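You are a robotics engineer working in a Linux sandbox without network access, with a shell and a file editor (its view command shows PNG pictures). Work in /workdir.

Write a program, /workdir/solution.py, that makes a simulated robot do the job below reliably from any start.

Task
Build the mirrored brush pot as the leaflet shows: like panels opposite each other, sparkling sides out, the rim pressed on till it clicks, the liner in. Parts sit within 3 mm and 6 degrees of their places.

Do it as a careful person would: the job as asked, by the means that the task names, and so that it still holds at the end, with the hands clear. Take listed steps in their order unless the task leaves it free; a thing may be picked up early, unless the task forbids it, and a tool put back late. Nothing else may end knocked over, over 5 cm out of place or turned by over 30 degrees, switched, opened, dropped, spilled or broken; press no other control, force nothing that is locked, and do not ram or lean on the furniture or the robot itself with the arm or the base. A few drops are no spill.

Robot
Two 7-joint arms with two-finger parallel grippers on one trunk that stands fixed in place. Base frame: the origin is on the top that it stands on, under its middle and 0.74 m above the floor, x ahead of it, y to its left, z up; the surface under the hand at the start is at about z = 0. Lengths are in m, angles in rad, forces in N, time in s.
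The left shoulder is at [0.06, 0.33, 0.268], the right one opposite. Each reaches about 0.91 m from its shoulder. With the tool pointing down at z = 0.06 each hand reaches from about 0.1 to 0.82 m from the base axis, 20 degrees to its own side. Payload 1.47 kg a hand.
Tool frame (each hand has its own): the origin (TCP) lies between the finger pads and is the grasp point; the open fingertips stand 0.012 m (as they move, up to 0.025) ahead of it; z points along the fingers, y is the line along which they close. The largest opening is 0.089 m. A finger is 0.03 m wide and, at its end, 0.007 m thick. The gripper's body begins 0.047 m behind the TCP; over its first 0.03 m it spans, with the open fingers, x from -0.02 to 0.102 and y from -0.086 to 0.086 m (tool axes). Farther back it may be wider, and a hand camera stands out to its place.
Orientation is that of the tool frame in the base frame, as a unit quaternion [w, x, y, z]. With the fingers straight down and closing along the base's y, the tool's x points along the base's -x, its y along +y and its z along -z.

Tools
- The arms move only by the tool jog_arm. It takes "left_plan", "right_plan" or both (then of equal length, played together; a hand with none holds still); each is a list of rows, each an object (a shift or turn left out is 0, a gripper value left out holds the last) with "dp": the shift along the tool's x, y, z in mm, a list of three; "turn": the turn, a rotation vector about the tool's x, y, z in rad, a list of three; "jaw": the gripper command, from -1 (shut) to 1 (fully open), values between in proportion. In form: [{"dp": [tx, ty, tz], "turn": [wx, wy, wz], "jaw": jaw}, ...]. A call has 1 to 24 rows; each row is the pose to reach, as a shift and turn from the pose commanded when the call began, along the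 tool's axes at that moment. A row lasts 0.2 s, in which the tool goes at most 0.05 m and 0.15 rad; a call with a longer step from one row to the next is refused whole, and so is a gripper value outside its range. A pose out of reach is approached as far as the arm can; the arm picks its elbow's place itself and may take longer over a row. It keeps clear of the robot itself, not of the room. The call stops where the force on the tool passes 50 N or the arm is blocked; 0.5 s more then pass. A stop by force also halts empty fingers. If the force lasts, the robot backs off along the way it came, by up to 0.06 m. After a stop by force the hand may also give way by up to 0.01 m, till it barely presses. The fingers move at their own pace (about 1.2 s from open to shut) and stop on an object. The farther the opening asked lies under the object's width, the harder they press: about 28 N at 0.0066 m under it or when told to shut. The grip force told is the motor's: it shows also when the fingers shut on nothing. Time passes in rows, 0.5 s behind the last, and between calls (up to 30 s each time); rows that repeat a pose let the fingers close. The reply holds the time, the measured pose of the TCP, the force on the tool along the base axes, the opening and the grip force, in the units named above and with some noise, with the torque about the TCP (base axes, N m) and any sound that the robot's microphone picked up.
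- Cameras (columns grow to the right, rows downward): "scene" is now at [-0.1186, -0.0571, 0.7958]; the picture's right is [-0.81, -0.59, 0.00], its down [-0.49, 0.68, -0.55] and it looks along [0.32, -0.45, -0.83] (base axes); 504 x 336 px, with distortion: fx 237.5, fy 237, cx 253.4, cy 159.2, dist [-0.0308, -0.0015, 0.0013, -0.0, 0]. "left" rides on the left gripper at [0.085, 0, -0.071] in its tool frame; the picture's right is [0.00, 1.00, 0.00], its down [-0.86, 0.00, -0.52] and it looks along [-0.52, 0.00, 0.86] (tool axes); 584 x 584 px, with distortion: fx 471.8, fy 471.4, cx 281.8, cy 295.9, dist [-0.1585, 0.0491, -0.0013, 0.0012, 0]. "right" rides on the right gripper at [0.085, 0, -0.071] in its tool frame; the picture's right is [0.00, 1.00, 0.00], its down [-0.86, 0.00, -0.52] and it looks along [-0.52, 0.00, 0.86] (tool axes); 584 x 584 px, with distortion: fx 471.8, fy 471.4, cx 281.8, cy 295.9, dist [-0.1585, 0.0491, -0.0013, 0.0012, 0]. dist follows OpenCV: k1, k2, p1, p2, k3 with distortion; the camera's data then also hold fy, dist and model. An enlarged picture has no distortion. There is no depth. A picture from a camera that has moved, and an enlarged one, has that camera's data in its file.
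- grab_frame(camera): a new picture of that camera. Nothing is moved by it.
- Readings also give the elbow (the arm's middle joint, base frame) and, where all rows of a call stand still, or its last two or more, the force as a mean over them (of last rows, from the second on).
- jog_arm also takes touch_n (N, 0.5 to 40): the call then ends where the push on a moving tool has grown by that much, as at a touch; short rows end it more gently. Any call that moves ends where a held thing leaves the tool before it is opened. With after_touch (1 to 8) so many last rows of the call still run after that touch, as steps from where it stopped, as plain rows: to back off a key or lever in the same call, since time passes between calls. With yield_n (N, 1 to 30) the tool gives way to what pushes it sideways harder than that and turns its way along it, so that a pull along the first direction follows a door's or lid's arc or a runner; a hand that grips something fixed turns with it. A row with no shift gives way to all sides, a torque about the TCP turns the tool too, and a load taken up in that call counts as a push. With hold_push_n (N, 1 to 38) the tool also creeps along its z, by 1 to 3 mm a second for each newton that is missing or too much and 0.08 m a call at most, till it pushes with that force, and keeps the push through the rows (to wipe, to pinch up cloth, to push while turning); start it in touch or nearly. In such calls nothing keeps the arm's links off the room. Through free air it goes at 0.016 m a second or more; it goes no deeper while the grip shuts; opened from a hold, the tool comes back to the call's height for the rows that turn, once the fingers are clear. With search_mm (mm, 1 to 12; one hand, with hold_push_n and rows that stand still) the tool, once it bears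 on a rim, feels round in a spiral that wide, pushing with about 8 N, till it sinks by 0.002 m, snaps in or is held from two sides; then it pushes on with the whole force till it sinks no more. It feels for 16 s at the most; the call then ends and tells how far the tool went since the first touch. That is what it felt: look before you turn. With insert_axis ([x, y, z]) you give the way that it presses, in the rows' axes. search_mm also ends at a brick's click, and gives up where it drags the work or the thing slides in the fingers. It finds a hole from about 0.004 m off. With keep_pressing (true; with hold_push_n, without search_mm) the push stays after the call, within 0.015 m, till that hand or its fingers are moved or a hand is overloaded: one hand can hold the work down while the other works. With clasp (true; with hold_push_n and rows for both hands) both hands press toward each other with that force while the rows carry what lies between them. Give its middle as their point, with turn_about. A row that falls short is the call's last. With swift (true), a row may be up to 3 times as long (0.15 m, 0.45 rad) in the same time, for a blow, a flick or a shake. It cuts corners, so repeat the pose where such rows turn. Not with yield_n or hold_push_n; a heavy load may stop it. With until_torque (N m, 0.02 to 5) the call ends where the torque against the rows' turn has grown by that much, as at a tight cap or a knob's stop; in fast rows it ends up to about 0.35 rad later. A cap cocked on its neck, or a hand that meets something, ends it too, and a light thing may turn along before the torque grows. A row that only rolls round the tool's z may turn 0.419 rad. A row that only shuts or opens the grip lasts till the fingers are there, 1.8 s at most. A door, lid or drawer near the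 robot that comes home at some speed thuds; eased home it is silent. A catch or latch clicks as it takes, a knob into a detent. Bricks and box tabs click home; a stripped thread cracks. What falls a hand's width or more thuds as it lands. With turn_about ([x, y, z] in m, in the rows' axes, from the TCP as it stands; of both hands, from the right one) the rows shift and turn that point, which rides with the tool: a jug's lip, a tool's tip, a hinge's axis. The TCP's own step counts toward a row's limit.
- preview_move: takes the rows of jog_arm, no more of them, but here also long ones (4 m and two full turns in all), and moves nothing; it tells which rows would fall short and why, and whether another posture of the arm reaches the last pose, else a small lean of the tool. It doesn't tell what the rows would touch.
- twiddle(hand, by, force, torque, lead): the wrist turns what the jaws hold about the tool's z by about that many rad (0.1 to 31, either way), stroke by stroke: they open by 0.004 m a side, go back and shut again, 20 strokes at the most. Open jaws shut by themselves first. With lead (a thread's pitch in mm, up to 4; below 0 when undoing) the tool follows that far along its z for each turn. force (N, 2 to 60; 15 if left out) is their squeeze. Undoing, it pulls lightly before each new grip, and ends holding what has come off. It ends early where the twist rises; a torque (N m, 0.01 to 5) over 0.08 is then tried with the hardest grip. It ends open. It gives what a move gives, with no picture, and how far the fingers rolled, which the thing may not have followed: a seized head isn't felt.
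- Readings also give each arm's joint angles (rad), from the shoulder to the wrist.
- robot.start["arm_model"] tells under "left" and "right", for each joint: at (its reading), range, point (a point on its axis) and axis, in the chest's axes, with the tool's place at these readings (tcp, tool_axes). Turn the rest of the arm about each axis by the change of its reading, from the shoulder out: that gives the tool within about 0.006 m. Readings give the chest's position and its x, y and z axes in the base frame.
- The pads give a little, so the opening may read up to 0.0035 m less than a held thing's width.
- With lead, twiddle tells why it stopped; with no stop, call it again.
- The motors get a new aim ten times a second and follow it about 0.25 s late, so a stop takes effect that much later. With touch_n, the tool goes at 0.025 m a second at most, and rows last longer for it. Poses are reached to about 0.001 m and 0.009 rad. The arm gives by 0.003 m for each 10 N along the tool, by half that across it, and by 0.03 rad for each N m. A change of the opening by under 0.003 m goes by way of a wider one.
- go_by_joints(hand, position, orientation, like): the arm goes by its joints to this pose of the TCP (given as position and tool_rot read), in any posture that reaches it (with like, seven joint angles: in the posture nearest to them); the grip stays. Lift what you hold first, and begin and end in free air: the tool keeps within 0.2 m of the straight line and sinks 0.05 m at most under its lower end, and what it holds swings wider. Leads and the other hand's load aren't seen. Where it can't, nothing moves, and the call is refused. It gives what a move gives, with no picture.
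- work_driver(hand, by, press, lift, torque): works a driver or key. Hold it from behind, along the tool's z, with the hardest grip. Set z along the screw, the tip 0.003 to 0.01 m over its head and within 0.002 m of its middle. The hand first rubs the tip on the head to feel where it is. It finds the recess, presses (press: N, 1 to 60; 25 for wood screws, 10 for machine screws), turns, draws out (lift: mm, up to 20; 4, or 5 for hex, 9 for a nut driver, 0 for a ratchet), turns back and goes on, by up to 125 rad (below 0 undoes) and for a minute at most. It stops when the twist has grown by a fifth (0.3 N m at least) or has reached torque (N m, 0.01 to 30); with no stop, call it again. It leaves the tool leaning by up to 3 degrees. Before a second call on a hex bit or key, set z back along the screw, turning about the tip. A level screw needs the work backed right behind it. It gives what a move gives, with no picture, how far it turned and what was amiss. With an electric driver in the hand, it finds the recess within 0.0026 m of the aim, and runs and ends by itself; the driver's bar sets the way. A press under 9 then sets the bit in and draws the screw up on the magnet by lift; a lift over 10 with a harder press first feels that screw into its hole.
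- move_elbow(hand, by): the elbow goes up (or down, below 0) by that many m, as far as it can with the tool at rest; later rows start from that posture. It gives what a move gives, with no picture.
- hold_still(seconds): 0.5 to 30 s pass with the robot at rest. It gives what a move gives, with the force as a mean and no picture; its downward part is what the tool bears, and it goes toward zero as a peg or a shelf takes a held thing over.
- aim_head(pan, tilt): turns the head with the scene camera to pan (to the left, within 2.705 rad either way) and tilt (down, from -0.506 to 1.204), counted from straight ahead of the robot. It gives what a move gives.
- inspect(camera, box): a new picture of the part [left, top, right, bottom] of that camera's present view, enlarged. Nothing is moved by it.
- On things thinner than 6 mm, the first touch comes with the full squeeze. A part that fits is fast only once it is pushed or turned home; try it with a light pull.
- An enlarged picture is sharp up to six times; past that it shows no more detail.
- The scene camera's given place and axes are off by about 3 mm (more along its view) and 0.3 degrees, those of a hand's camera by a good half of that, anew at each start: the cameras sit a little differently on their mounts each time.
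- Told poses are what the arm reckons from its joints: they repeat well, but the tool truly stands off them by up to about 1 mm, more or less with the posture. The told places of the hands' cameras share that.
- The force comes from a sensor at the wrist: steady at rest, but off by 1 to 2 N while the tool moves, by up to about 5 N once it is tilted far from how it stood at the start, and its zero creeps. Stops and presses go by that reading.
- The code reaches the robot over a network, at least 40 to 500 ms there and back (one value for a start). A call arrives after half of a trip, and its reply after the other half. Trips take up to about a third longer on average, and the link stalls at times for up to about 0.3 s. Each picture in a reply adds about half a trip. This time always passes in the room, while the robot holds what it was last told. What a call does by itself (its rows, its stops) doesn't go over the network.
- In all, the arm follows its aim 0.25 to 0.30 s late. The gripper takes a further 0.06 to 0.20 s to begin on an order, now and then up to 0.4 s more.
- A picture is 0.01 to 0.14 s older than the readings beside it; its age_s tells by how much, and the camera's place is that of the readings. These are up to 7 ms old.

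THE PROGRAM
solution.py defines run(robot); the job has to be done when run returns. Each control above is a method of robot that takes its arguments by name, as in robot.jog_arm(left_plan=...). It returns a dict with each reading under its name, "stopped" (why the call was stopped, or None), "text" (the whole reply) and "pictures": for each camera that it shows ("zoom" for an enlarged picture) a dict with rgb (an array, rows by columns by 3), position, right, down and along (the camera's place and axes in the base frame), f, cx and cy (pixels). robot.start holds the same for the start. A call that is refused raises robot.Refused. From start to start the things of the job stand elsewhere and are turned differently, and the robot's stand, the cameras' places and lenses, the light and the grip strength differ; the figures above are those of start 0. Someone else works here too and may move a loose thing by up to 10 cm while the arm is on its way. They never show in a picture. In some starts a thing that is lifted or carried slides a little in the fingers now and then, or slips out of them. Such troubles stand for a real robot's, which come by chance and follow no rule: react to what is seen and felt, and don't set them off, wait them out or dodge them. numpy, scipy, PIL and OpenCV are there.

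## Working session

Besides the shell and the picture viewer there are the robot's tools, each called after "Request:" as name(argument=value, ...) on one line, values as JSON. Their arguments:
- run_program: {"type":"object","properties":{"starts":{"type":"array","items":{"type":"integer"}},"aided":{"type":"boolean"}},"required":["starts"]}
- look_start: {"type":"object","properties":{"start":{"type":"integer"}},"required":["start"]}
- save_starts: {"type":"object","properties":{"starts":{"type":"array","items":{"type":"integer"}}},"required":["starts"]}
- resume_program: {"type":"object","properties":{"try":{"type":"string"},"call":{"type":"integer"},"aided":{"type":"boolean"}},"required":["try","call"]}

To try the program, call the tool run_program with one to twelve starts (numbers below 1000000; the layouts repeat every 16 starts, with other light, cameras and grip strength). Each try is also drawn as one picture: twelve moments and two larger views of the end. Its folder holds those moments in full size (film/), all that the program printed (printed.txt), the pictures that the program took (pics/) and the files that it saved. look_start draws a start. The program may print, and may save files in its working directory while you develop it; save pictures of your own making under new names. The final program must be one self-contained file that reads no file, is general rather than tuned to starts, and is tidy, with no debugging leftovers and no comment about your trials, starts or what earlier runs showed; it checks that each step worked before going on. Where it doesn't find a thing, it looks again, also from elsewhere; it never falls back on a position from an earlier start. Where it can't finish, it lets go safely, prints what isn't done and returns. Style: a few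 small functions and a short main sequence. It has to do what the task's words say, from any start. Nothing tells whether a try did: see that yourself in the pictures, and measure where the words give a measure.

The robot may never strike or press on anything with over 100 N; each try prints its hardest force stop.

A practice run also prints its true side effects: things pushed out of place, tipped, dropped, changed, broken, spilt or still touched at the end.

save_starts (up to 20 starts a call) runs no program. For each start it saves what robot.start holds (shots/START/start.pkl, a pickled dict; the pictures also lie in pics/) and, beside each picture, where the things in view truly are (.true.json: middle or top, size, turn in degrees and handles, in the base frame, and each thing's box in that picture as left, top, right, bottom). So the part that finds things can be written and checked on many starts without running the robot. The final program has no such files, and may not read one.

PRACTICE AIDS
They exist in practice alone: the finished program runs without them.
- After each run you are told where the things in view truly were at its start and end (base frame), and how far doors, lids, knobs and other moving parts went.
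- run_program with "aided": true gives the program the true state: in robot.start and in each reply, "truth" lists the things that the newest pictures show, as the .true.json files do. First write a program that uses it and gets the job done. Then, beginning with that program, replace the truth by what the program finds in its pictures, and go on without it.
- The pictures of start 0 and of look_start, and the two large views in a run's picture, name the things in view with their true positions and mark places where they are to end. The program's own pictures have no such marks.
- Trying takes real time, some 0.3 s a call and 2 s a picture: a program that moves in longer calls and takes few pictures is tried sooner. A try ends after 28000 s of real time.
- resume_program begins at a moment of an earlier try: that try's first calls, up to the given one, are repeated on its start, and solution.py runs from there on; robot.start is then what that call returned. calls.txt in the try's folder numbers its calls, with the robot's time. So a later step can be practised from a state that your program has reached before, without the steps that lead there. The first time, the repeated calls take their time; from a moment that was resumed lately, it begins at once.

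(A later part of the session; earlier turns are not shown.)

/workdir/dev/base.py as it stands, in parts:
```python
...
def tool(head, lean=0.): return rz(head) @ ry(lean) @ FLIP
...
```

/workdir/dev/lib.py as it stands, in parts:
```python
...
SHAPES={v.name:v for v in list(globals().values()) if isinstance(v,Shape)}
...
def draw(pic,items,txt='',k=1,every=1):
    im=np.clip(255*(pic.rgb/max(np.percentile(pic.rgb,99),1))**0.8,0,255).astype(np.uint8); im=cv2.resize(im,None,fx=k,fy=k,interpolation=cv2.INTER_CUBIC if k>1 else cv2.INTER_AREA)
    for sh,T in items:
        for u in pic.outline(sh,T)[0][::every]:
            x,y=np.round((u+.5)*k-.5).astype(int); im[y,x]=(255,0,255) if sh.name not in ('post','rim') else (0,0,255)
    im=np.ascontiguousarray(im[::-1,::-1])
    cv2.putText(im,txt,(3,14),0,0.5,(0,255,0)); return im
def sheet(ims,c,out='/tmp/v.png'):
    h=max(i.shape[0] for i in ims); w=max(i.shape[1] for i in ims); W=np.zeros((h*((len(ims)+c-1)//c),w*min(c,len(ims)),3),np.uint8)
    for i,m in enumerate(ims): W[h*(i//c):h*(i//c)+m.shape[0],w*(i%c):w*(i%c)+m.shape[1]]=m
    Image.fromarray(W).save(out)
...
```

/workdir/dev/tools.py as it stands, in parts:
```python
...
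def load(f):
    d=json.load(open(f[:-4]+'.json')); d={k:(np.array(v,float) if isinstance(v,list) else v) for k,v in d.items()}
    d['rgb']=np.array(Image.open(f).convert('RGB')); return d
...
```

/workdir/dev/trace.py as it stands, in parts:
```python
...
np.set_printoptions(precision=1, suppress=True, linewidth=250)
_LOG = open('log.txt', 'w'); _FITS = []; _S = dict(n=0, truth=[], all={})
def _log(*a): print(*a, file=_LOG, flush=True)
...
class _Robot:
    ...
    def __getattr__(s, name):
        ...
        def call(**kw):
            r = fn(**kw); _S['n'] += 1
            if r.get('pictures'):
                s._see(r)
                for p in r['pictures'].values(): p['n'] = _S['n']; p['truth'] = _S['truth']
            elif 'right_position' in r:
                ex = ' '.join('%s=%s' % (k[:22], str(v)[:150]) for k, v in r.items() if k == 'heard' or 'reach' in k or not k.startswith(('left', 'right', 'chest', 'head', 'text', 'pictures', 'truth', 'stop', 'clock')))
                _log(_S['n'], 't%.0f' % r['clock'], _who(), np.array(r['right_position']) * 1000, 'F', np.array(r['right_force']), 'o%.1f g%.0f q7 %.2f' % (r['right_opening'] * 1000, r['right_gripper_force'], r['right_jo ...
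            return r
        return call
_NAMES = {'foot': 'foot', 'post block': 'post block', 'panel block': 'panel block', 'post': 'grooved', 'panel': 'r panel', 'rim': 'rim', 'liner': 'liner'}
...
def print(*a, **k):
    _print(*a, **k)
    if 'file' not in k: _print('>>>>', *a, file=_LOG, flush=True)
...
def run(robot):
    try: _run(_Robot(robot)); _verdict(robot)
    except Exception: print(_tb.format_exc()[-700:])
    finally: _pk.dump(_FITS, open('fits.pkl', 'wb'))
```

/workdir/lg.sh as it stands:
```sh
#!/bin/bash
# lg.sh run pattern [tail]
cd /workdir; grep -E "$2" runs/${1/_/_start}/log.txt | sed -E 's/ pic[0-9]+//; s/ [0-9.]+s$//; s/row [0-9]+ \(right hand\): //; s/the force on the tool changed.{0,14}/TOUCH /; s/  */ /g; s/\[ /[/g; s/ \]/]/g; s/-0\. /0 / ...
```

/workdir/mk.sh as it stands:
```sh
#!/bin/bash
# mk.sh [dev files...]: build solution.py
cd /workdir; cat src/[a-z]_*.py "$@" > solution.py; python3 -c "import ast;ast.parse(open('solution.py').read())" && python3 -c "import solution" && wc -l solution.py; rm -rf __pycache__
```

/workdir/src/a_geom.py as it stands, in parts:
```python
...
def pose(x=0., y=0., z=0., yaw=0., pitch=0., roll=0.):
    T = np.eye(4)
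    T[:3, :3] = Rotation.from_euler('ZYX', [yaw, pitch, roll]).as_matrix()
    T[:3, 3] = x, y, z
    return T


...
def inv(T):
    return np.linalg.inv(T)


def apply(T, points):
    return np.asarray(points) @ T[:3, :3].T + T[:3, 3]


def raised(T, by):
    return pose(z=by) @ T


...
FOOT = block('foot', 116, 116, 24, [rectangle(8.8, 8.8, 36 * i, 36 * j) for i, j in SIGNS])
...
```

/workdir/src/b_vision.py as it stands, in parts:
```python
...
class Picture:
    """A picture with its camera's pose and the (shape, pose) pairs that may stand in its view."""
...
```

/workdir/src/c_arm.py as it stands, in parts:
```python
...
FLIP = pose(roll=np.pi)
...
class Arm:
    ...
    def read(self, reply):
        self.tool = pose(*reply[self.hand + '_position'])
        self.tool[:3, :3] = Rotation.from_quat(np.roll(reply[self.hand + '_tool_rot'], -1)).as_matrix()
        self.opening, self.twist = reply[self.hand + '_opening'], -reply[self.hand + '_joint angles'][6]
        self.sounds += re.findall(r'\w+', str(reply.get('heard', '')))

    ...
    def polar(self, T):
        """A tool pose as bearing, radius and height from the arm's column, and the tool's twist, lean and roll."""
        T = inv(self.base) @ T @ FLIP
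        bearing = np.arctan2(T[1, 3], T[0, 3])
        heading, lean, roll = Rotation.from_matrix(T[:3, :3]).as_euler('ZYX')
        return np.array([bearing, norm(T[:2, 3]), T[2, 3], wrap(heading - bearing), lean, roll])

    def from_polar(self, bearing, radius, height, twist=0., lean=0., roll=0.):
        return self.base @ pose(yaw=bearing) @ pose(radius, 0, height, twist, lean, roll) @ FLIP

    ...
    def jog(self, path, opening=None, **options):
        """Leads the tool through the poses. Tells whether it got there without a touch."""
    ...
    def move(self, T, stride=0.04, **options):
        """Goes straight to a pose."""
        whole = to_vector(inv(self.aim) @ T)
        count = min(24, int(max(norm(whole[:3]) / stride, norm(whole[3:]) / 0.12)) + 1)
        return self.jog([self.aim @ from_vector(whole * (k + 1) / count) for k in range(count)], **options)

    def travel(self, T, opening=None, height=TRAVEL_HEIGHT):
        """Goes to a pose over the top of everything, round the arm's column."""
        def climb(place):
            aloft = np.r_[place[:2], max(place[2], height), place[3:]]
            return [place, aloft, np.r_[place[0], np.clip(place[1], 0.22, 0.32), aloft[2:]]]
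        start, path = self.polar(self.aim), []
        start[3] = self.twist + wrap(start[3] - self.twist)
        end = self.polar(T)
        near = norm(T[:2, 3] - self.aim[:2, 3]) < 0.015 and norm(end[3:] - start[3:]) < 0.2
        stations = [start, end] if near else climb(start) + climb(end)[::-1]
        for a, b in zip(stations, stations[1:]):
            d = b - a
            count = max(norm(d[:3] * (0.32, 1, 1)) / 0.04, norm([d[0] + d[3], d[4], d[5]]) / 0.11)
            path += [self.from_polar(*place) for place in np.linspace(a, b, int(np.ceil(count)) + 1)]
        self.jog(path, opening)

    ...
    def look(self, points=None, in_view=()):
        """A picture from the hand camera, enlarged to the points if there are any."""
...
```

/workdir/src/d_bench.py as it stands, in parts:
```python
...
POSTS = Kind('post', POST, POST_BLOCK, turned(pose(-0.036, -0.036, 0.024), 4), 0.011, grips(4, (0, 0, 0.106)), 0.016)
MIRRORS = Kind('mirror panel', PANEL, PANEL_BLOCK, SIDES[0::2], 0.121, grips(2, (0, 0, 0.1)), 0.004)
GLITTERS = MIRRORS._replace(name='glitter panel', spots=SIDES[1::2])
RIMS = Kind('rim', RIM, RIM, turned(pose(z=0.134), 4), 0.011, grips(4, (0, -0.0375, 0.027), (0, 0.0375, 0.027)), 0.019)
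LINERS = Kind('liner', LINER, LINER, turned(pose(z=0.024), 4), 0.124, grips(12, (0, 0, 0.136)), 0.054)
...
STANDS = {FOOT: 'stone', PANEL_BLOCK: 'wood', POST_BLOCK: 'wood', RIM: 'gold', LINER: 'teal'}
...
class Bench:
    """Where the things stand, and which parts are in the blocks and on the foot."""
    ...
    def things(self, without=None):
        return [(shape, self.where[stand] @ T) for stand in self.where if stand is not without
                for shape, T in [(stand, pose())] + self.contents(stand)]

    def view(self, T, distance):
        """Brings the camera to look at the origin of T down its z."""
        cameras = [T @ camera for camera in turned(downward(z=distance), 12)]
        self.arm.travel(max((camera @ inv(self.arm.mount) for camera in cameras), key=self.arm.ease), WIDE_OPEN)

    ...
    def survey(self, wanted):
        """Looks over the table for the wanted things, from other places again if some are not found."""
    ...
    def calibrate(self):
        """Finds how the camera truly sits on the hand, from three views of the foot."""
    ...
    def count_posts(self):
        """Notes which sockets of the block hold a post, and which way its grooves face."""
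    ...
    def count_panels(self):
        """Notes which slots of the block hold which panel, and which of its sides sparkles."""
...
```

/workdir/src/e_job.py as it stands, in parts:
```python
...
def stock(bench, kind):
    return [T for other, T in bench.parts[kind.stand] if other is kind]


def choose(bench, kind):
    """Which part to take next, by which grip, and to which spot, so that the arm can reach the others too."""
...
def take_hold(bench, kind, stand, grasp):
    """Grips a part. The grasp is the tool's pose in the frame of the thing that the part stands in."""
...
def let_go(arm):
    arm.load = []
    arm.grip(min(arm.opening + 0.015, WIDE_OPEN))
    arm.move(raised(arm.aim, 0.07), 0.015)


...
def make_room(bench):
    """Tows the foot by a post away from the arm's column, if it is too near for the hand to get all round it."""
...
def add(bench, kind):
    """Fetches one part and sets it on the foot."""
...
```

```bash
cd /workdir && for s in 48 55 57 61 62; do echo == $s; ./lg.sh 019_$s . 500 | grep -B5 'trouble' | cut -c1-170; done; ./lg.sh 019_48 'TRUTH'
```

```text
== 48
204 t460 move<take_hold [78.1 -140.1 28.5] F [0 0 0.3] o36.9 g0 q7 1.90 
205 t461 grip<take_hold [78.1 -140 28.6] F [-0.1 0 0.3] o18.7 g26 q7 1.90 
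206 t463 move<add [78.3 -139.4 58.7] F [-0.2 -0.4 -0.5] o18.7 g26 q7 1.87 
207 t468 travel<insert [280.1 -342.1 318.7] F [0 -0.3 -0.3] o18.7 g26 q7 1.17 
208 t472 travel<insert [220 -353.4 209.1] F [-0.1 -0.2 -0.2] o18.7 g26 q7 0.97 the arm was blocked (upper arm on somethi the right upper arm le= hardest press of base,=53
>>>> trouble 8 stopped in the arm was blocked (upper arm on something outside); the commanded pose is now the measured one
== 55
213 t502 move<take_hold [167.8 -76.2 81.7] F [-0.3 0.1 0.1] o36.7 g0 q7 1.17 
214 t505 move<take_hold [167.3 -76.2 27.3] F [-0.4 0.1 0.1] o36.7 g0 q7 1.20 
215 t506 grip<take_hold [167.2 -76.4 27.3] F [-0.4 0 0.2] o18.7 g28 q7 1.20 
216 t508 move<add [167.3 -76.1 56.7] F [-0.5 0.1 -0.8] o18.7 g28 q7 1.18 
217 t510 travel<insert [166.8 -76.2 262.7] F [-0.5 -0.5 -0.3] o0.0 g23 q7 1.17 the held thing left the tool; the command 
>>>> trouble 8 stopped in the held thing left the tool; the commanded pose is now the measured one
== 57
206 t506 move<take_hold [170.1 -82.7 26.4] F [0 -0.3 0.3] o36.7 g0 q7 1.86 
207 t508 grip<take_hold [170.1 -82.8 26.5] F [0.3 -0.2 0.1] o18.7 g28 q7 1.86 
208 t510 move<add [170 -82.3 56.8] F [0.3 -0.4 -0.4] o18.7 g28 q7 1.85 
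209 t515 travel<insert [244.4 -385.4 320.2] F [0 -0.3 -0.5] o18.7 g28 q7 0.55 
210 t518 travel<insert [218.9 -377 193.1] F [0.6 -0.3 0] o0.0 g22 q7 0.57 the held thing left the tool; the command 
>>>> trouble 8 stopped in the held thing left the tool; the commanded pose is now the measured one
== 61
59 t147 move<take_hold [313.8 -331 184.7] F [0.1 0.3 -0.2] o33.7 g0 q7 1.07 
60 t150 move<take_hold [313.8 -330.2 129.5] F [0.3 -0.2 0.1] o33.7 g0 q7 1.06 
61 t152 grip<take_hold [313.8 -330.2 129.6] F [0.2 0 0.2] o15.9 g21 q7 1.06 
62 t154 move<add [313.7 -330.9 159.6] F [0.1 0.1 0.1] o8.1 g20 q7 1.06 
63 t156 travel<insert [313.8 -330.2 317.4] F [0.1 0.2 -0.1] o0.0 g18 q7 1.09 the held thing left the tool; the command 
>>>> trouble 1 stopped in the held thing left the tool; the commanded pose is now the measured one
== 62
207 t480 move<take_hold [385.4 -145.2 27] F [-0.2 0.1 0.3] o36.7 g0 q7 -1.81 
208 t482 grip<take_hold [385 -144.3 27.1] F [-0.4 0 0.6] o18.7 g23 q7 -1.80 
209 t484 move<add [385 -144.7 57.2] F [-0.2 0.2 -1] o18.7 g23 q7 -1.75 
210 t489 travel<insert [347.7 -260.9 319.6] F [0.1 0 -0.2] o18.7 g23 q7 -0.58 
211 t494 travel<insert [316.9 -376.5 319.9] F [-0.2 0 0.2] o0.0 g18 q7 0.84 the held thing left the tool; the comman heard=thud
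>>>> trouble 8 stopped in the held thing left the tool; the commanded pose is now the measured one
 ## TRUTH moved stone pot foot [0.213, -0.393, 0.012] 106.0 -> [0.23, -0.391, 0.012] 111.0 0
 ## TRUTH moved teal pot liner [0.113, -0.635, 0.068] -17.0 -> [0.092, -0.638, 0.068] -19.0 0
```

View /workdir/runs/019_start48/film.png

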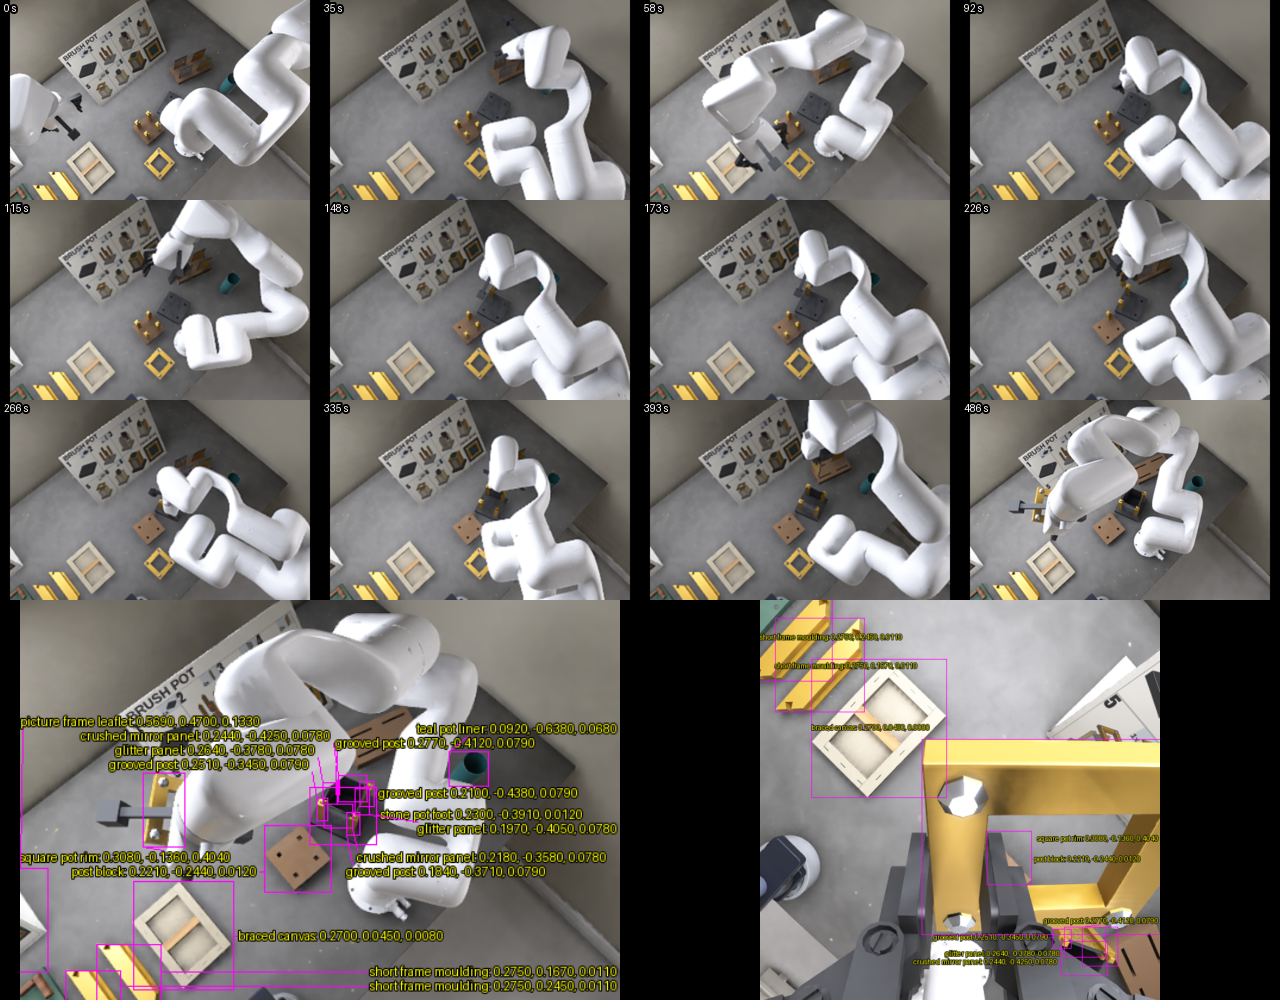

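```bash
cd /workdir && cat > dev/sub.py <<'E'
def sub(f,a,b):
    f='/workdir/'+f; s=open(f).read(); assert s.count(a)==1,(f,a,s.count(a)); open(f,'w').write(s.replace(a,b))
E
python3 - <<'E'
exec(open('/workdir/dev/sub.py').read())
sub('src/c_arm.py',"        self.sounds += re","        self.elbow = reply[self.hand + '_elbow'][2]\n        self.sounds += re")
sub('src/c_arm.py',"        start, path = self.polar(self.aim), []\n","        if self.elbow < 0.44:\n            self.read(self.robot.move_elbow(hand=self.hand, by=0.25))\n        start, path = self.polar(self.aim), []\n")
sub('dev/trace.py',"'o%.1f g%.0f q7 %.2f' % (r['right_opening'] * 1000, r['right_gripper_force'], r['right_joint angles'][6])","'o%.1f g%.0f e%.0f q7 %.2f' % (r['right_opening'] * 1000, r['right_gripper_force'], r['right_elbow'][2] * 1000, r['right_joint angles'][6])")
sub('dev/trace.py',"            return r\n        return call","            if 'right_elbow' in r: _Q.append(np.r_[_S['n'], r['right_position'], r['right_tool_rot'], r['right_elbow'], r['right_joint angles']])\n            return r\n        return call")
sub('dev/trace.py',"_FITS = [];","_FITS = []; _Q = [];")
sub('dev/trace.py',"finally: _pk.dump(_FITS, open('fits.pkl', 'wb'))","finally: _pk.dump(_FITS, open('fits.pkl', 'wb')); np.save('q.npy', _Q)")
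E
cat > dev/drop.py <<'E'

def _run(robot):
    left = Arm(robot, 'left')
    left.move(raised(left.tool, 0.38 - left.tool[2, 3]))
    left.move(pose(*((0.36, 0.2, 0.38) - left.tool[:3, 3])) @ left.tool)
    bench = Bench(Arm(robot, 'right')); arm = bench.arm
    rng = np.random.default_rng(int(arm.lens['rgb'].sum()))
    bench.survey(list(STANDS)); bench.calibrate()
    out = []
    def drop(kind):
        bench.survey([FOOT, kind.stand])
        if not stock(bench, kind): bench.count_posts() if kind is POSTS else bench.count_panels()
        part, grip, spot = choose(bench, kind)
        take_hold(bench, kind, kind.stand, part @ grip)
        bench.parts[kind.stand] = [entry for entry in bench.parts[kind.stand] if entry[1] is not part]
        bench.where.pop(kind.shape, None)
        arm.move(raised(arm.aim, 0.03), 0.006)
        paths = []; jog = arm.jog; arm.jog = lambda path, opening: paths.append(path)
        arm.travel(raised(bench.where[FOOT] @ spot @ grip, kind.depth + 0.02), height=0.175 + grip[2, 3]); del arm.jog
        arm.jog(paths[0][:rng.integers(2, len(paths[0]) + 1)])
        arm.grip(arm.opening + 0.008); at = arm.tool
        b, r = arm.polar(at)[:2]
        C = arm.from_polar(b, np.clip(r, 0.24, 0.4), 0) @ FLIP
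        bench.view(C, 0.4); T0 = arm.aim; pics = []
        for pitch, roll in (0, 0), (.2, 0), (0, .2), (-.2, 0), (0, -.2):
            arm.move(C @ pose(pitch=pitch, roll=roll) @ inv(C) @ T0)
            p = arm.look(apply(C, [(1, 1, 0), (-1, -1, 0), (1, -1, 0), (-1, 1, 0)]))
            pics.append((p.data, p.camera, [(s.name, M) for s, M in p.in_view]))
        out.append(dict(kind=kind.name, shape=kind.shape.name, at=at, pics=pics, things=[(s.name, M) for s, M in bench.things()]))
        _pk.dump(out, open('drops.pkl', 'wb'))
    for _ in range(rng.integers(1, 4)):
        add(bench, POSTS)
        if _ == 0: make_room(bench)
    for kind in [[POSTS, MIRRORS, RIMS, GLITTERS, LINERS][k] for k in rng.permutation(5)]:
        try: drop(kind)
        except Trouble as t: print(kind.name, t); let_go(arm)
E
./mk.sh dev/trace.py dev/drop.py
```

```text
908 solution.py
```

Request:
run_program(starts=[48,49,50,51,52,58], aided=true)

```text
start 48: the program ran to its end; ended at 382 s after 194 calls; force stops 0; side effects: pot panel1 was dropped, not set down; pot panel2 was dropped, not set down; pot post0 was dropped, not set down; pot rim was dropped, not set down; picture: runs/020_start48/film.png
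truly, at the start (base frame, m): stone pot foot middle [0.213, -0.393, 0.012], turned 106.0 degrees; grooved post middle [0.194, -0.213, 0.079], turned 177.0 degrees; crushed mirror panel middle [0.289, -0.536, 0.064], turned -107.0 degrees; grooved post middle [0.191, -0.271, 0.079], turned 177.0 degrees; glitter panel middle [0.259, -0.625, 0.064], turned -107.0 degrees; grooved post middle [0.252, -0.216, 0.079], turned 177.0 degrees; crushed mirror panel middle [0.339, -0.551, 0.064], turned -107.0 degrees; grooved post middle [0.249, -0.274, 0.079], turned 177.0 degrees; glitter panel middle [0.308, -0.64, 0.064], turned -107.0 degrees; teal pot liner middle [0.113, -0.635, 0.068], turned -17.0 degrees; square pot rim middle [0.082, -0.177, 0.009], turned -176.0 degrees; braced canvas middle [0.27, 0.045, 0.008], turned 0.0 degrees; panel block middle [0.299, -0.588, 0.017], turned -107.0 degrees; short frame moulding middle [0.275, 0.167, 0.011], turned -180.0 degrees; post block middle [0.221, -0.244, 0.012], turned -93.0 degrees; brush pot leaflet middle [0.545, -0.362, 0.133], turned -91.0 degrees
truly, at the end (base frame, m): stone pot foot middle [0.231, -0.391, 0.012], turned 112.0 degrees; grooved post middle [0.26, -0.171, 0.025], turned 178.0 degrees; crushed mirror panel middle [0.289, -0.538, 0.064], turned -107.0 degrees; grooved post middle [0.191, -0.271, 0.079], turned 177.0 degrees; glitter panel middle [0.222, -0.579, 0.024], turned 92.0 degrees; grooved post middle [0.277, -0.406, 0.08], turned 112.0 degrees; crushed mirror panel middle [0.291, -0.459, 0.063], turned -164.0 degrees; grooved post middle [0.249, -0.274, 0.079], turned 177.0 degrees; glitter panel middle [0.308, -0.64, 0.064], turned -107.0 degrees; teal pot liner middle [0.241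, -0.516, 0.068], turned 14.0 degrees; square pot rim middle [0.178, -0.204, 0.029], turned 96.0 degrees; post block middle [0.221, -0.244, 0.012], turned -93.0 degrees; brush pot leaflet middle [0.545, -0.362, 0.133], turned -91.0 degrees; short frame moulding middle [0.275, 0.167, 0.011], turned -180.0 degrees; short frame moulding middle [0.275, 0.245, 0.011], turned -180.0 degrees; braced canvas middle [0.27, 0.045, 0.008], turned 0.0 degrees
VERDICT 1 parts, worst mm/deg [5.1 5. ]

start 49: the program ran to its end; ended at 421 s after 176 calls; force stops 0; side effects: none; picture: runs/020_start49/film.png
truly, at the start (base frame, m): stone pot foot middle [0.206, -0.226, 0.012], turned -87.0 degrees; grooved post middle [0.116, -0.051, 0.079], turned -178.0 degrees; crushed mirror panel middle [0.226, -0.379, 0.064], turned -62.0 degrees; grooved post middle [0.118, -0.109, 0.079], turned -178.0 degrees; glitter panel middle [0.268, -0.463, 0.064], turned -62.0 degrees; grooved post middle [0.174, -0.049, 0.079], turned -178.0 degrees; crushed mirror panel middle [0.272, -0.354, 0.064], turned -62.0 degrees; grooved post middle [0.176, -0.107, 0.079], turned -178.0 degrees; glitter panel middle [0.314, -0.438, 0.064], turned -62.0 degrees; teal pot liner middle [0.134, -0.455, 0.068], turned 61.0 degrees; square pot rim middle [0.36, -0.019, 0.009], turned -113.0 degrees; brush pot leaflet middle [0.525, -0.368, 0.133], turned -96.0 degrees; braced canvas middle [0.27, 0.195, 0.008], turned 0.0 degrees; post block middle [0.146, -0.079, 0.012], turned -88.0 degrees; panel block middle [0.27, -0.409, 0.017], turned -62.0 degrees
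truly, at the end (base frame, m): stone pot foot middle [0.206, -0.226, 0.012], turned -87.0 degrees; grooved post middle [0.116, -0.051, 0.079], turned -178.0 degrees; crushed mirror panel middle [0.114, -0.195, 0.017], turned 36.0 degrees; grooved post middle [0.324, -0.293, 0.008], turned 29.0 degrees; glitter panel middle [0.275, -0.452, 0.088], turned -56.0 degrees; grooved post middle [0.174, -0.049, 0.079], turned -178.0 degrees; crushed mirror panel middle [0.272, -0.354, 0.064], turned -62.0 degrees; grooved post middle [0.24, -0.189, 0.079], turned -177.0 degrees; glitter panel middle [0.314, -0.438, 0.064], turned -62.0 degrees; teal pot liner middle [0.368, -0.147, 0.027], turned 94.0 degrees; square pot rim middle [0.19, -0.265, 0.032], turned -131.0 degrees; post block middle [0.146, -0.079, 0.012], turned -88.0 degrees; panel block middle [0.27, -0.409, 0.017], turned -62.0 degrees; brush pot leaflet middle [0.525, -0.368, 0.133], turned -96.0 degrees; braced canvas middle [0.27, 0.195, 0.008], turned 0.0 degrees
VERDICT 3 parts, worst mm/deg [112.5 172. ]

start 50: the program ran to its end; ended at 467 s after 214 calls; force stops 0; side effects: pot post0 was dropped, not set down; pot rim was dropped, not set down; pot panel1 was dropped, not set down; pot panel2 was dropped, not set down; picture: runs/020_start50/film.png
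truly, at the start (base frame, m): stone pot foot middle [0.197, -0.33, 0.012], turned -94.0 degrees; grooved post middle [0.206, -0.169, 0.079], turned 180.0 degrees; crushed mirror panel middle [0.136, -0.54, 0.064], turned -68.0 degrees; grooved post middle [0.206, -0.227, 0.079], turned 180.0 degrees; glitter panel middle [0.168, -0.629, 0.064], turned -68.0 degrees; crushed mirror panel middle [0.184, -0.521, 0.064], turned -68.0 degrees; grooved post middle [0.264, -0.227, 0.079], turned 180.0 degrees; glitter panel middle [0.217, -0.609, 0.064], turned -68.0 degrees; teal pot liner middle [0.318, -0.53, 0.068], turned 175.0 degrees; square pot rim middle [0.111, -0.137, 0.009], turned 81.0 degrees; brush pot leaflet middle [0.528, -0.343, 0.133], turned -80.0 degrees; braced canvas middle [0.27, 0.095, 0.008], turned 0.0 degrees; post block middle [0.235, -0.198, 0.012], turned -90.0 degrees; panel block middle [0.176, -0.575, 0.017], turned -68.0 degrees; short frame moulding middle [0.275, 0.216, 0.011], turned 180.0 degrees
truly, at the end (base frame, m): stone pot foot middle [0.235, -0.328, 0.012], turned -100.0 degrees; grooved post middle [0.314, -0.292, 0.03], turned 110.0 degrees; crushed mirror panel middle [0.136, -0.54, 0.064], turned -68.0 degrees; grooved post middle [0.264, -0.37, 0.079], turned 80.0 degrees; glitter panel middle [0.241, -0.293, 0.078], turned 170.0 degrees; grooved post middle [0.261, -0.155, 0.08], turned -180.0 degrees; crushed mirror panel middle [0.291, -0.461, 0.031], turned -170.0 degrees; grooved post middle [0.277, -0.299, 0.079], turned 170.0 degrees; glitter panel middle [0.217, -0.609, 0.064], turned -68.0 degrees; teal pot liner middle [0.322, -0.396, 0.068], turned -144.0 degrees; square pot rim middle [0.248, -0.229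, 0.033], turned 100.0 degrees; post block middle [0.235, -0.198, 0.012], turned -90.0 degrees; brush pot leaflet middle [0.528, -0.343, 0.133], turned -80.0 degrees; short frame moulding middle [0.275, 0.216, 0.011], turned 180.0 degrees; braced canvas middle [0.27, 0.095, 0.008], turned 0.0 degrees; panel block middle [0.176, -0.575, 0.017], turned -68.0 degrees
VERDICT 3 parts, worst mm/deg [0.5 0. ]

start 51: the program ran to its end; ended at 415 s after 199 calls; force stops 0; side effects: pot panel3 was dropped, not set down; pot post3 was dropped, not set down; pot rim was dropped, not set down; pot panel2 was dropped, not set down; picture: runs/020_start51/film.png
truly, at the start (base frame, m): stone pot foot middle [0.22, -0.302, 0.012], turned -105.0 degrees; grooved post middle [0.161, -0.13, 0.079], turned 178.0 degrees; crushed mirror panel middle [0.257, -0.468, 0.064], turned -85.0 degrees; grooved post middle [0.158, -0.188, 0.079], turned 178.0 degrees; glitter panel middle [0.262, -0.562, 0.064], turned -85.0 degrees; grooved post middle [0.219, -0.132, 0.079], turned 178.0 degrees; crushed mirror panel middle [0.309, -0.464, 0.064], turned -85.0 degrees; grooved post middle [0.216, -0.19, 0.079], turned 178.0 degrees; glitter panel middle [0.314, -0.558, 0.064], turned -85.0 degrees; teal pot liner middle [0.159, -0.59, 0.068], turned 152.0 degrees; square pot rim middle [0.147, -0.009, 0.009], turned 105.0 degrees; panel block middle [0.285, -0.513, 0.017], turned -85.0 degrees; brush pot leaflet middle [0.527, -0.322, 0.133], turned -102.0 degrees; braced canvas middle [0.27, 0.145, 0.008], turned 0.0 degrees; post block middle [0.188, -0.16, 0.012], turned -92.0 degrees
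truly, at the end (base frame, m): stone pot foot middle [0.239, -0.303, 0.012], turned -110.0 degrees; grooved post middle [0.161, -0.13, 0.079], turned 177.0 degrees; crushed mirror panel middle [0.254, -0.468, 0.064], turned -86.0 degrees; grooved post middle [0.285, -0.282, 0.079], turned 159.0 degrees; glitter panel middle [0.262, -0.562, 0.064], turned -85.0 degrees; grooved post middle [0.219, -0.132, 0.079], turned 178.0 degrees; crushed mirror panel middle [0.298, -0.427, 0.036], turned -10.0 degrees; grooved post middle [0.345, -0.374, 0.008], turned 54.0 degrees; glitter panel middle [0.29, -0.201, 0.002], turned 158.0 degrees; teal pot liner middle [0.24, -0.303, 0.092], turned -143.0 degrees; square pot rim middle [0.211, 0.023, 0.009], turned -118.0 degrees; brush pot leaflet middle [0.529, -0.322, 0.133], turned -101.0 degrees; panel block middle [0.285, -0.513, 0.017], turned -85.0 degrees; post block middle [0.188, -0.16, 0.012], turned -92.0 degrees; braced canvas middle [0.27, 0.148, 0.008], turned -2.0 degrees
VERDICT 2 parts, worst mm/deg [1. 1.]

start 52: the program ran to its end; ended at 388 s after 193 calls; force stops 0; side effects: pot rim was dropped, not set down; pot panel1 was dropped, not set down; pot panel2 was dropped, not set down; pot post0 was dropped, not set down; picture: runs/020_start52/film.png
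truly, at the start (base frame, m): stone pot foot middle [0.297, -0.35, 0.012], turned 75.0 degrees; grooved post middle [0.116, -0.172, 0.079], turned 174.0 degrees; crushed mirror panel middle [0.118, -0.497, 0.064], turned -81.0 degrees; grooved post middle [0.11, -0.23, 0.079], turned 174.0 degrees; glitter panel middle [0.129, -0.591, 0.064], turned -81.0 degrees; grooved post middle [0.173, -0.178, 0.079], turned 174.0 degrees; crushed mirror panel middle [0.169, -0.49, 0.064], turned -81.0 degrees; grooved post middle [0.168, -0.235, 0.079], turned 174.0 degrees; glitter panel middle [0.18, -0.583, 0.064], turned -81.0 degrees; teal pot liner middle [0.106, -0.73, 0.068], turned 41.0 degrees; square pot rim middle [0.342, -0.066, 0.009], turned 44.0 degrees; panel block middle [0.149, -0.54, 0.017], turned -81.0 degrees; braced canvas middle [0.27, 0.095, 0.008], turned 0.0 degrees; post block middle [0.142, -0.204, 0.012], turned -96.0 degrees; short frame moulding middle [0.275, 0.216, 0.011], turned 180.0 degrees
truly, at the end (base frame, m): stone pot foot middle [0.297, -0.35, 0.012], turned 75.0 degrees; grooved post middle [0.192, -0.31, 0.018], turned 99.0 degrees; crushed mirror panel middle [0.118, -0.497, 0.064], turned -81.0 degrees; grooved post middle [0.341, -0.325, 0.079], turned 166.0 degrees; glitter panel middle [0.342, -0.474, 0.002], turned 67.0 degrees; grooved post middle [0.322, -0.395, 0.079], turned 75.0 degrees; crushed mirror panel middle [0.247, -0.529, 0.002], turned -24.0 degrees; grooved post middle [0.168, -0.235, 0.079], turned 174.0 degrees; glitter panel middle [0.18, -0.583, 0.064], turned -81.0 degrees; teal pot liner middle [0.139, -0.717, 0.027], turned 2.0 degrees; square pot rim middle [0.301, -0.121, 0.009], turned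 61.0 degrees; brush pot leaflet middle [0.539, -0.41, 0.133], turned -80.0 degrees; panel block middle [0.149, -0.54, 0.017], turned -81.0 degrees; short frame moulding middle [0.275, 0.216, 0.011], turned 180.0 degrees; short frame moulding middle [0.275, 0.294, 0.011], turned 180.0 degrees; post block middle [0.142, -0.204, 0.012], turned -96.0 degrees
VERDICT 2 parts, worst mm/deg [1. 1.]

start 58: the program ran to its end; ended at 350 s after 172 calls; force stops 0; side effects: pot post1 was dropped, not set down; pot rim was dropped, not set down; pot panel3 was dropped, not set down; picture: runs/020_start58/film.png
truly, at the start (base frame, m): stone pot foot middle [0.258, -0.48, 0.012], turned -89.0 degrees; grooved post middle [0.025, -0.45, 0.079], turned -163.0 degrees; crushed mirror panel middle [0.176, -0.607, 0.064], turned -93.0 degrees; grooved post middle [0.041, -0.505, 0.079], turned -163.0 degrees; glitter panel middle [0.168, -0.7, 0.064], turned -93.0 degrees; crushed mirror panel middle [0.228, -0.609, 0.064], turned -93.0 degrees; grooved post middle [0.097, -0.489, 0.079], turned -163.0 degrees; glitter panel middle [0.22, -0.703, 0.064], turned -93.0 degrees; teal pot liner middle [0.161, -0.849, 0.068], turned -78.0 degrees; square pot rim middle [0.06, -0.206, 0.009], turned -155.0 degrees; braced canvas middle [0.22, -0.055, 0.008], turned 0.0 degrees; short frame moulding middle [0.225, 0.067, 0.011], turned -180.0 degrees; panel block middle [0.198, -0.655, 0.017], turned -93.0 degrees; short frame moulding middle [0.225, 0.145, 0.011], turned -180.0 degrees; post block middle [0.061, -0.469, 0.012], turned -73.0 degrees
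truly, at the end (base frame, m): stone pot foot middle [0.258, -0.48, 0.012], turned -89.0 degrees; grooved post middle [0.025, -0.45, 0.079], turned -163.0 degrees; crushed mirror panel middle [0.174, -0.607, 0.064], turned -93.0 degrees; grooved post middle [0.091, -0.557, 0.066], turned -167.0 degrees; glitter panel middle [0.168, -0.7, 0.064], turned -93.0 degrees; grooved post middle [0.08, -0.433, 0.079], turned -163.0 degrees; crushed mirror panel middle [0.229, -0.609, 0.064], turned -93.0 degrees; grooved post middle [0.295, -0.515, 0.079], turned 91.0 degrees; glitter panel middle [0.211, -0.625, 0.083], turned -93.0 degrees; teal pot liner middle [0.161, -0.848, 0.068], turned -79.0 degrees; square pot rim middle [0.218, -0.478, 0.03], turned -13.0 degrees; brush pot leaflet middle [0.487, -0.452, 0.133], turned -90.0 degrees; panel block middle [0.198, -0.655, 0.017], turned -93.0 degrees; picture frame leaflet middle [0.519, 0.37, 0.133], turned -90.0 degrees; post block middle [0.061, -0.469, 0.012], turned -73.0 degrees; short frame moulding middle [0.225, 0.145, 0.011], turned -180.0 degrees
VERDICT 2 parts, worst mm/deg [113.1 174. ]
```

```bash
cd /workdir && cat >> dev/lib.py <<'E'
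def drops(pat='020*'):
    out=[]
    for d in sorted(glob.glob(f'/workdir/runs/{pat}/drops.pkl')):
        for k,e in enumerate(pickle.load(open(d,'rb'))):
            e['id']='%s.%d'%(d.split('start')[1].split('/')[0],k); e['things']=[(SHAPES[n],M) for n,M in e['things']]; out.append(e)
    return out
def dpics(e): return [Picture(d,c,[(SHAPES[n],M) for n,M in v]) for d,c,v in e['pics']]
E
cat > /tmp/a.py <<'E'
exec(open('/workdir/dev/lib.py').read())
ims=[]
for e in drops():
    d,c,v=e['pics'][0]; ims.append(draw(Picture(d,c),[],e['id']+' '+e['kind'],0.45))
sheet(ims,6)
for r in sorted(glob.glob('runs/020*')):
    q=np.load(r+'/q.npy'); print(r,np.percentile(q[:,10],[0,5,25,50,100])*1000, open(r+'/calls.txt').read().count('move_elbow'))
E
python3 /tmp/a.py; ./lg.sh 020_48 '^[0-9]' 400 | sed -E 's/F \[[^]]*\] o[0-9.]+ g[0-9]+ //; s/ t[0-9]+//' | sed -n '18,62p' | cut -c1-70
```

```text
runs/020_start48 [240.9  258.26 418.9  466.9  565.2 ] 10
runs/020_start49 [257.9  346.18 435.9  480.   562.  ] 10
runs/020_start50 [252.9  379.58 434.   483.95 564.2 ] 9
runs/020_start51 [291.9  314.92 415.97 473.45 563.1 ] 11
runs/020_start52 [291.9  323.74 415.5  464.   565.1 ] 9
runs/020_start58 [278.9  394.31 442.05 500.1  564.1 ] 6
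28 travel<view [261.8 -526.6 319.3] e410 q7 0.44 
29 travel<view [144.1 -616.2 316.7] e456 q7 1.15 
31 travel<calibrate [241.4 -506.7 261.8] e465 q7 -0.55 
32 travel<calibrate [218 -394.4 219.5] e423 q7 -1.66 
34 travel<calibrate [218.1 -394.3 219.6] e424 q7 -1.66 right hand out 
35 travel<calibrate [240.8 -403 219.4] e442 q7 -0.28 
36 travel<calibrate [217.6 -393.1 220.8] e410 q7 -0.30 
38 travel<calibrate [217.6 -393.1 220.7] e417 q7 -0.21 right hand out 
39 travel<calibrate [217.9 -393.5 219.6] e393 q7 1.25 
40 travel<calibrate [218.1 -393.7 219.8] e395 q7 1.25 
42 travel<view [217.6 -393.8 220.4] e420 q7 1.55 right hand out of rea
43 travel<view [297.3 -282.2 320.2] e501 q7 0.47 
44 travel<view [277.3 -193.1 289] e504 q7 -0.25 
46 travel<view [278.3 -358.7 319.3] e321 q7 -1.95 
47 travel<view [169.9 -344.1 320.2] e258 q7 -1.89 right hand out of re
49 travel<take_hold [169.9 -344.2 320.1] e258 q7 -1.89 right hand out 
50 travel<take_hold [250.9 -217.4 199.8] e431 q7 -2.00 
52 move<take_hold [251.8 -216.5 185.2] e433 q7 -2.00 
53 move<take_hold [251 -216.8 129.8] e445 q7 -2.00 
54 grip<take_hold [251.1 -216.7 129.8] e444 q7 -1.99 
55 move<add [251.1 -216.4 159.8] e435 q7 -1.99 
56 travel<insert [250.8 -216.3 159.6] e490 q7 -2.40 right hand out of 
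57 travel<insert [257.4 -416 288.5] e458 q7 -1.86 
58 travel<insert [256.4 -416.2 158.2] e454 q7 -1.85 
61 move<insert [257 -416.7 144] e460 q7 -1.85 
62 insert<add [257.6 -416.8 129.8] e466 q7 -1.85 TOUCH 
63 grip<let_go [256.9 -416.1 130] e465 q7 -1.85 
64 move<let_go [256.8 -416.6 200.4] e449 q7 -1.85 
67 travel<take_hold [256.8 -416.6 199.9] e449 q7 -1.85 
69 move<take_hold [257.4 -416.7 184.8] e452 q7 -1.85 
70 move<take_hold [257.6 -416.7 129.9] e468 q7 -1.85 
71 grip<take_hold [257.6 -416.7 129.8] e468 q7 -1.85 
72 move<make_room [257.8 -416.7 131.9] e467 q7 -1.85 
73 move<make_room [279.6 -410.1 130.9] e493 q7 -1.81 
74 move<make_room [278.6 -411 130.8] e490 q7 -1.81 
75 move<make_room [278.7 -411 130.8] e491 q7 -1.81 
76 grip<let_go [278.4 -410.8 129.7] e490 q7 -1.81 
77 move<let_go [278.5 -410.8 199.8] e471 q7 -1.82 
78 travel<take_hold [278.6 -410.9 199.8] e471 q7 -1.82 
80 move<take_hold [278.2 -411.2 185.2] e470 q7 -1.90 
81 move<take_hold [276.9 -410.9 130.1] e485 q7 -1.89 
82 grip<take_hold [277 -410.9 130.2] e485 q7 -1.89 
83 grip<let_go [276.9 -410.9 130.1] e485 q7 -1.89 
84 move<let_go [277.1 -411.2 200.2] e467 q7 -1.90 
85 travel<view [299.1 -523.8 320.3] e532 q7 -0.53 
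```

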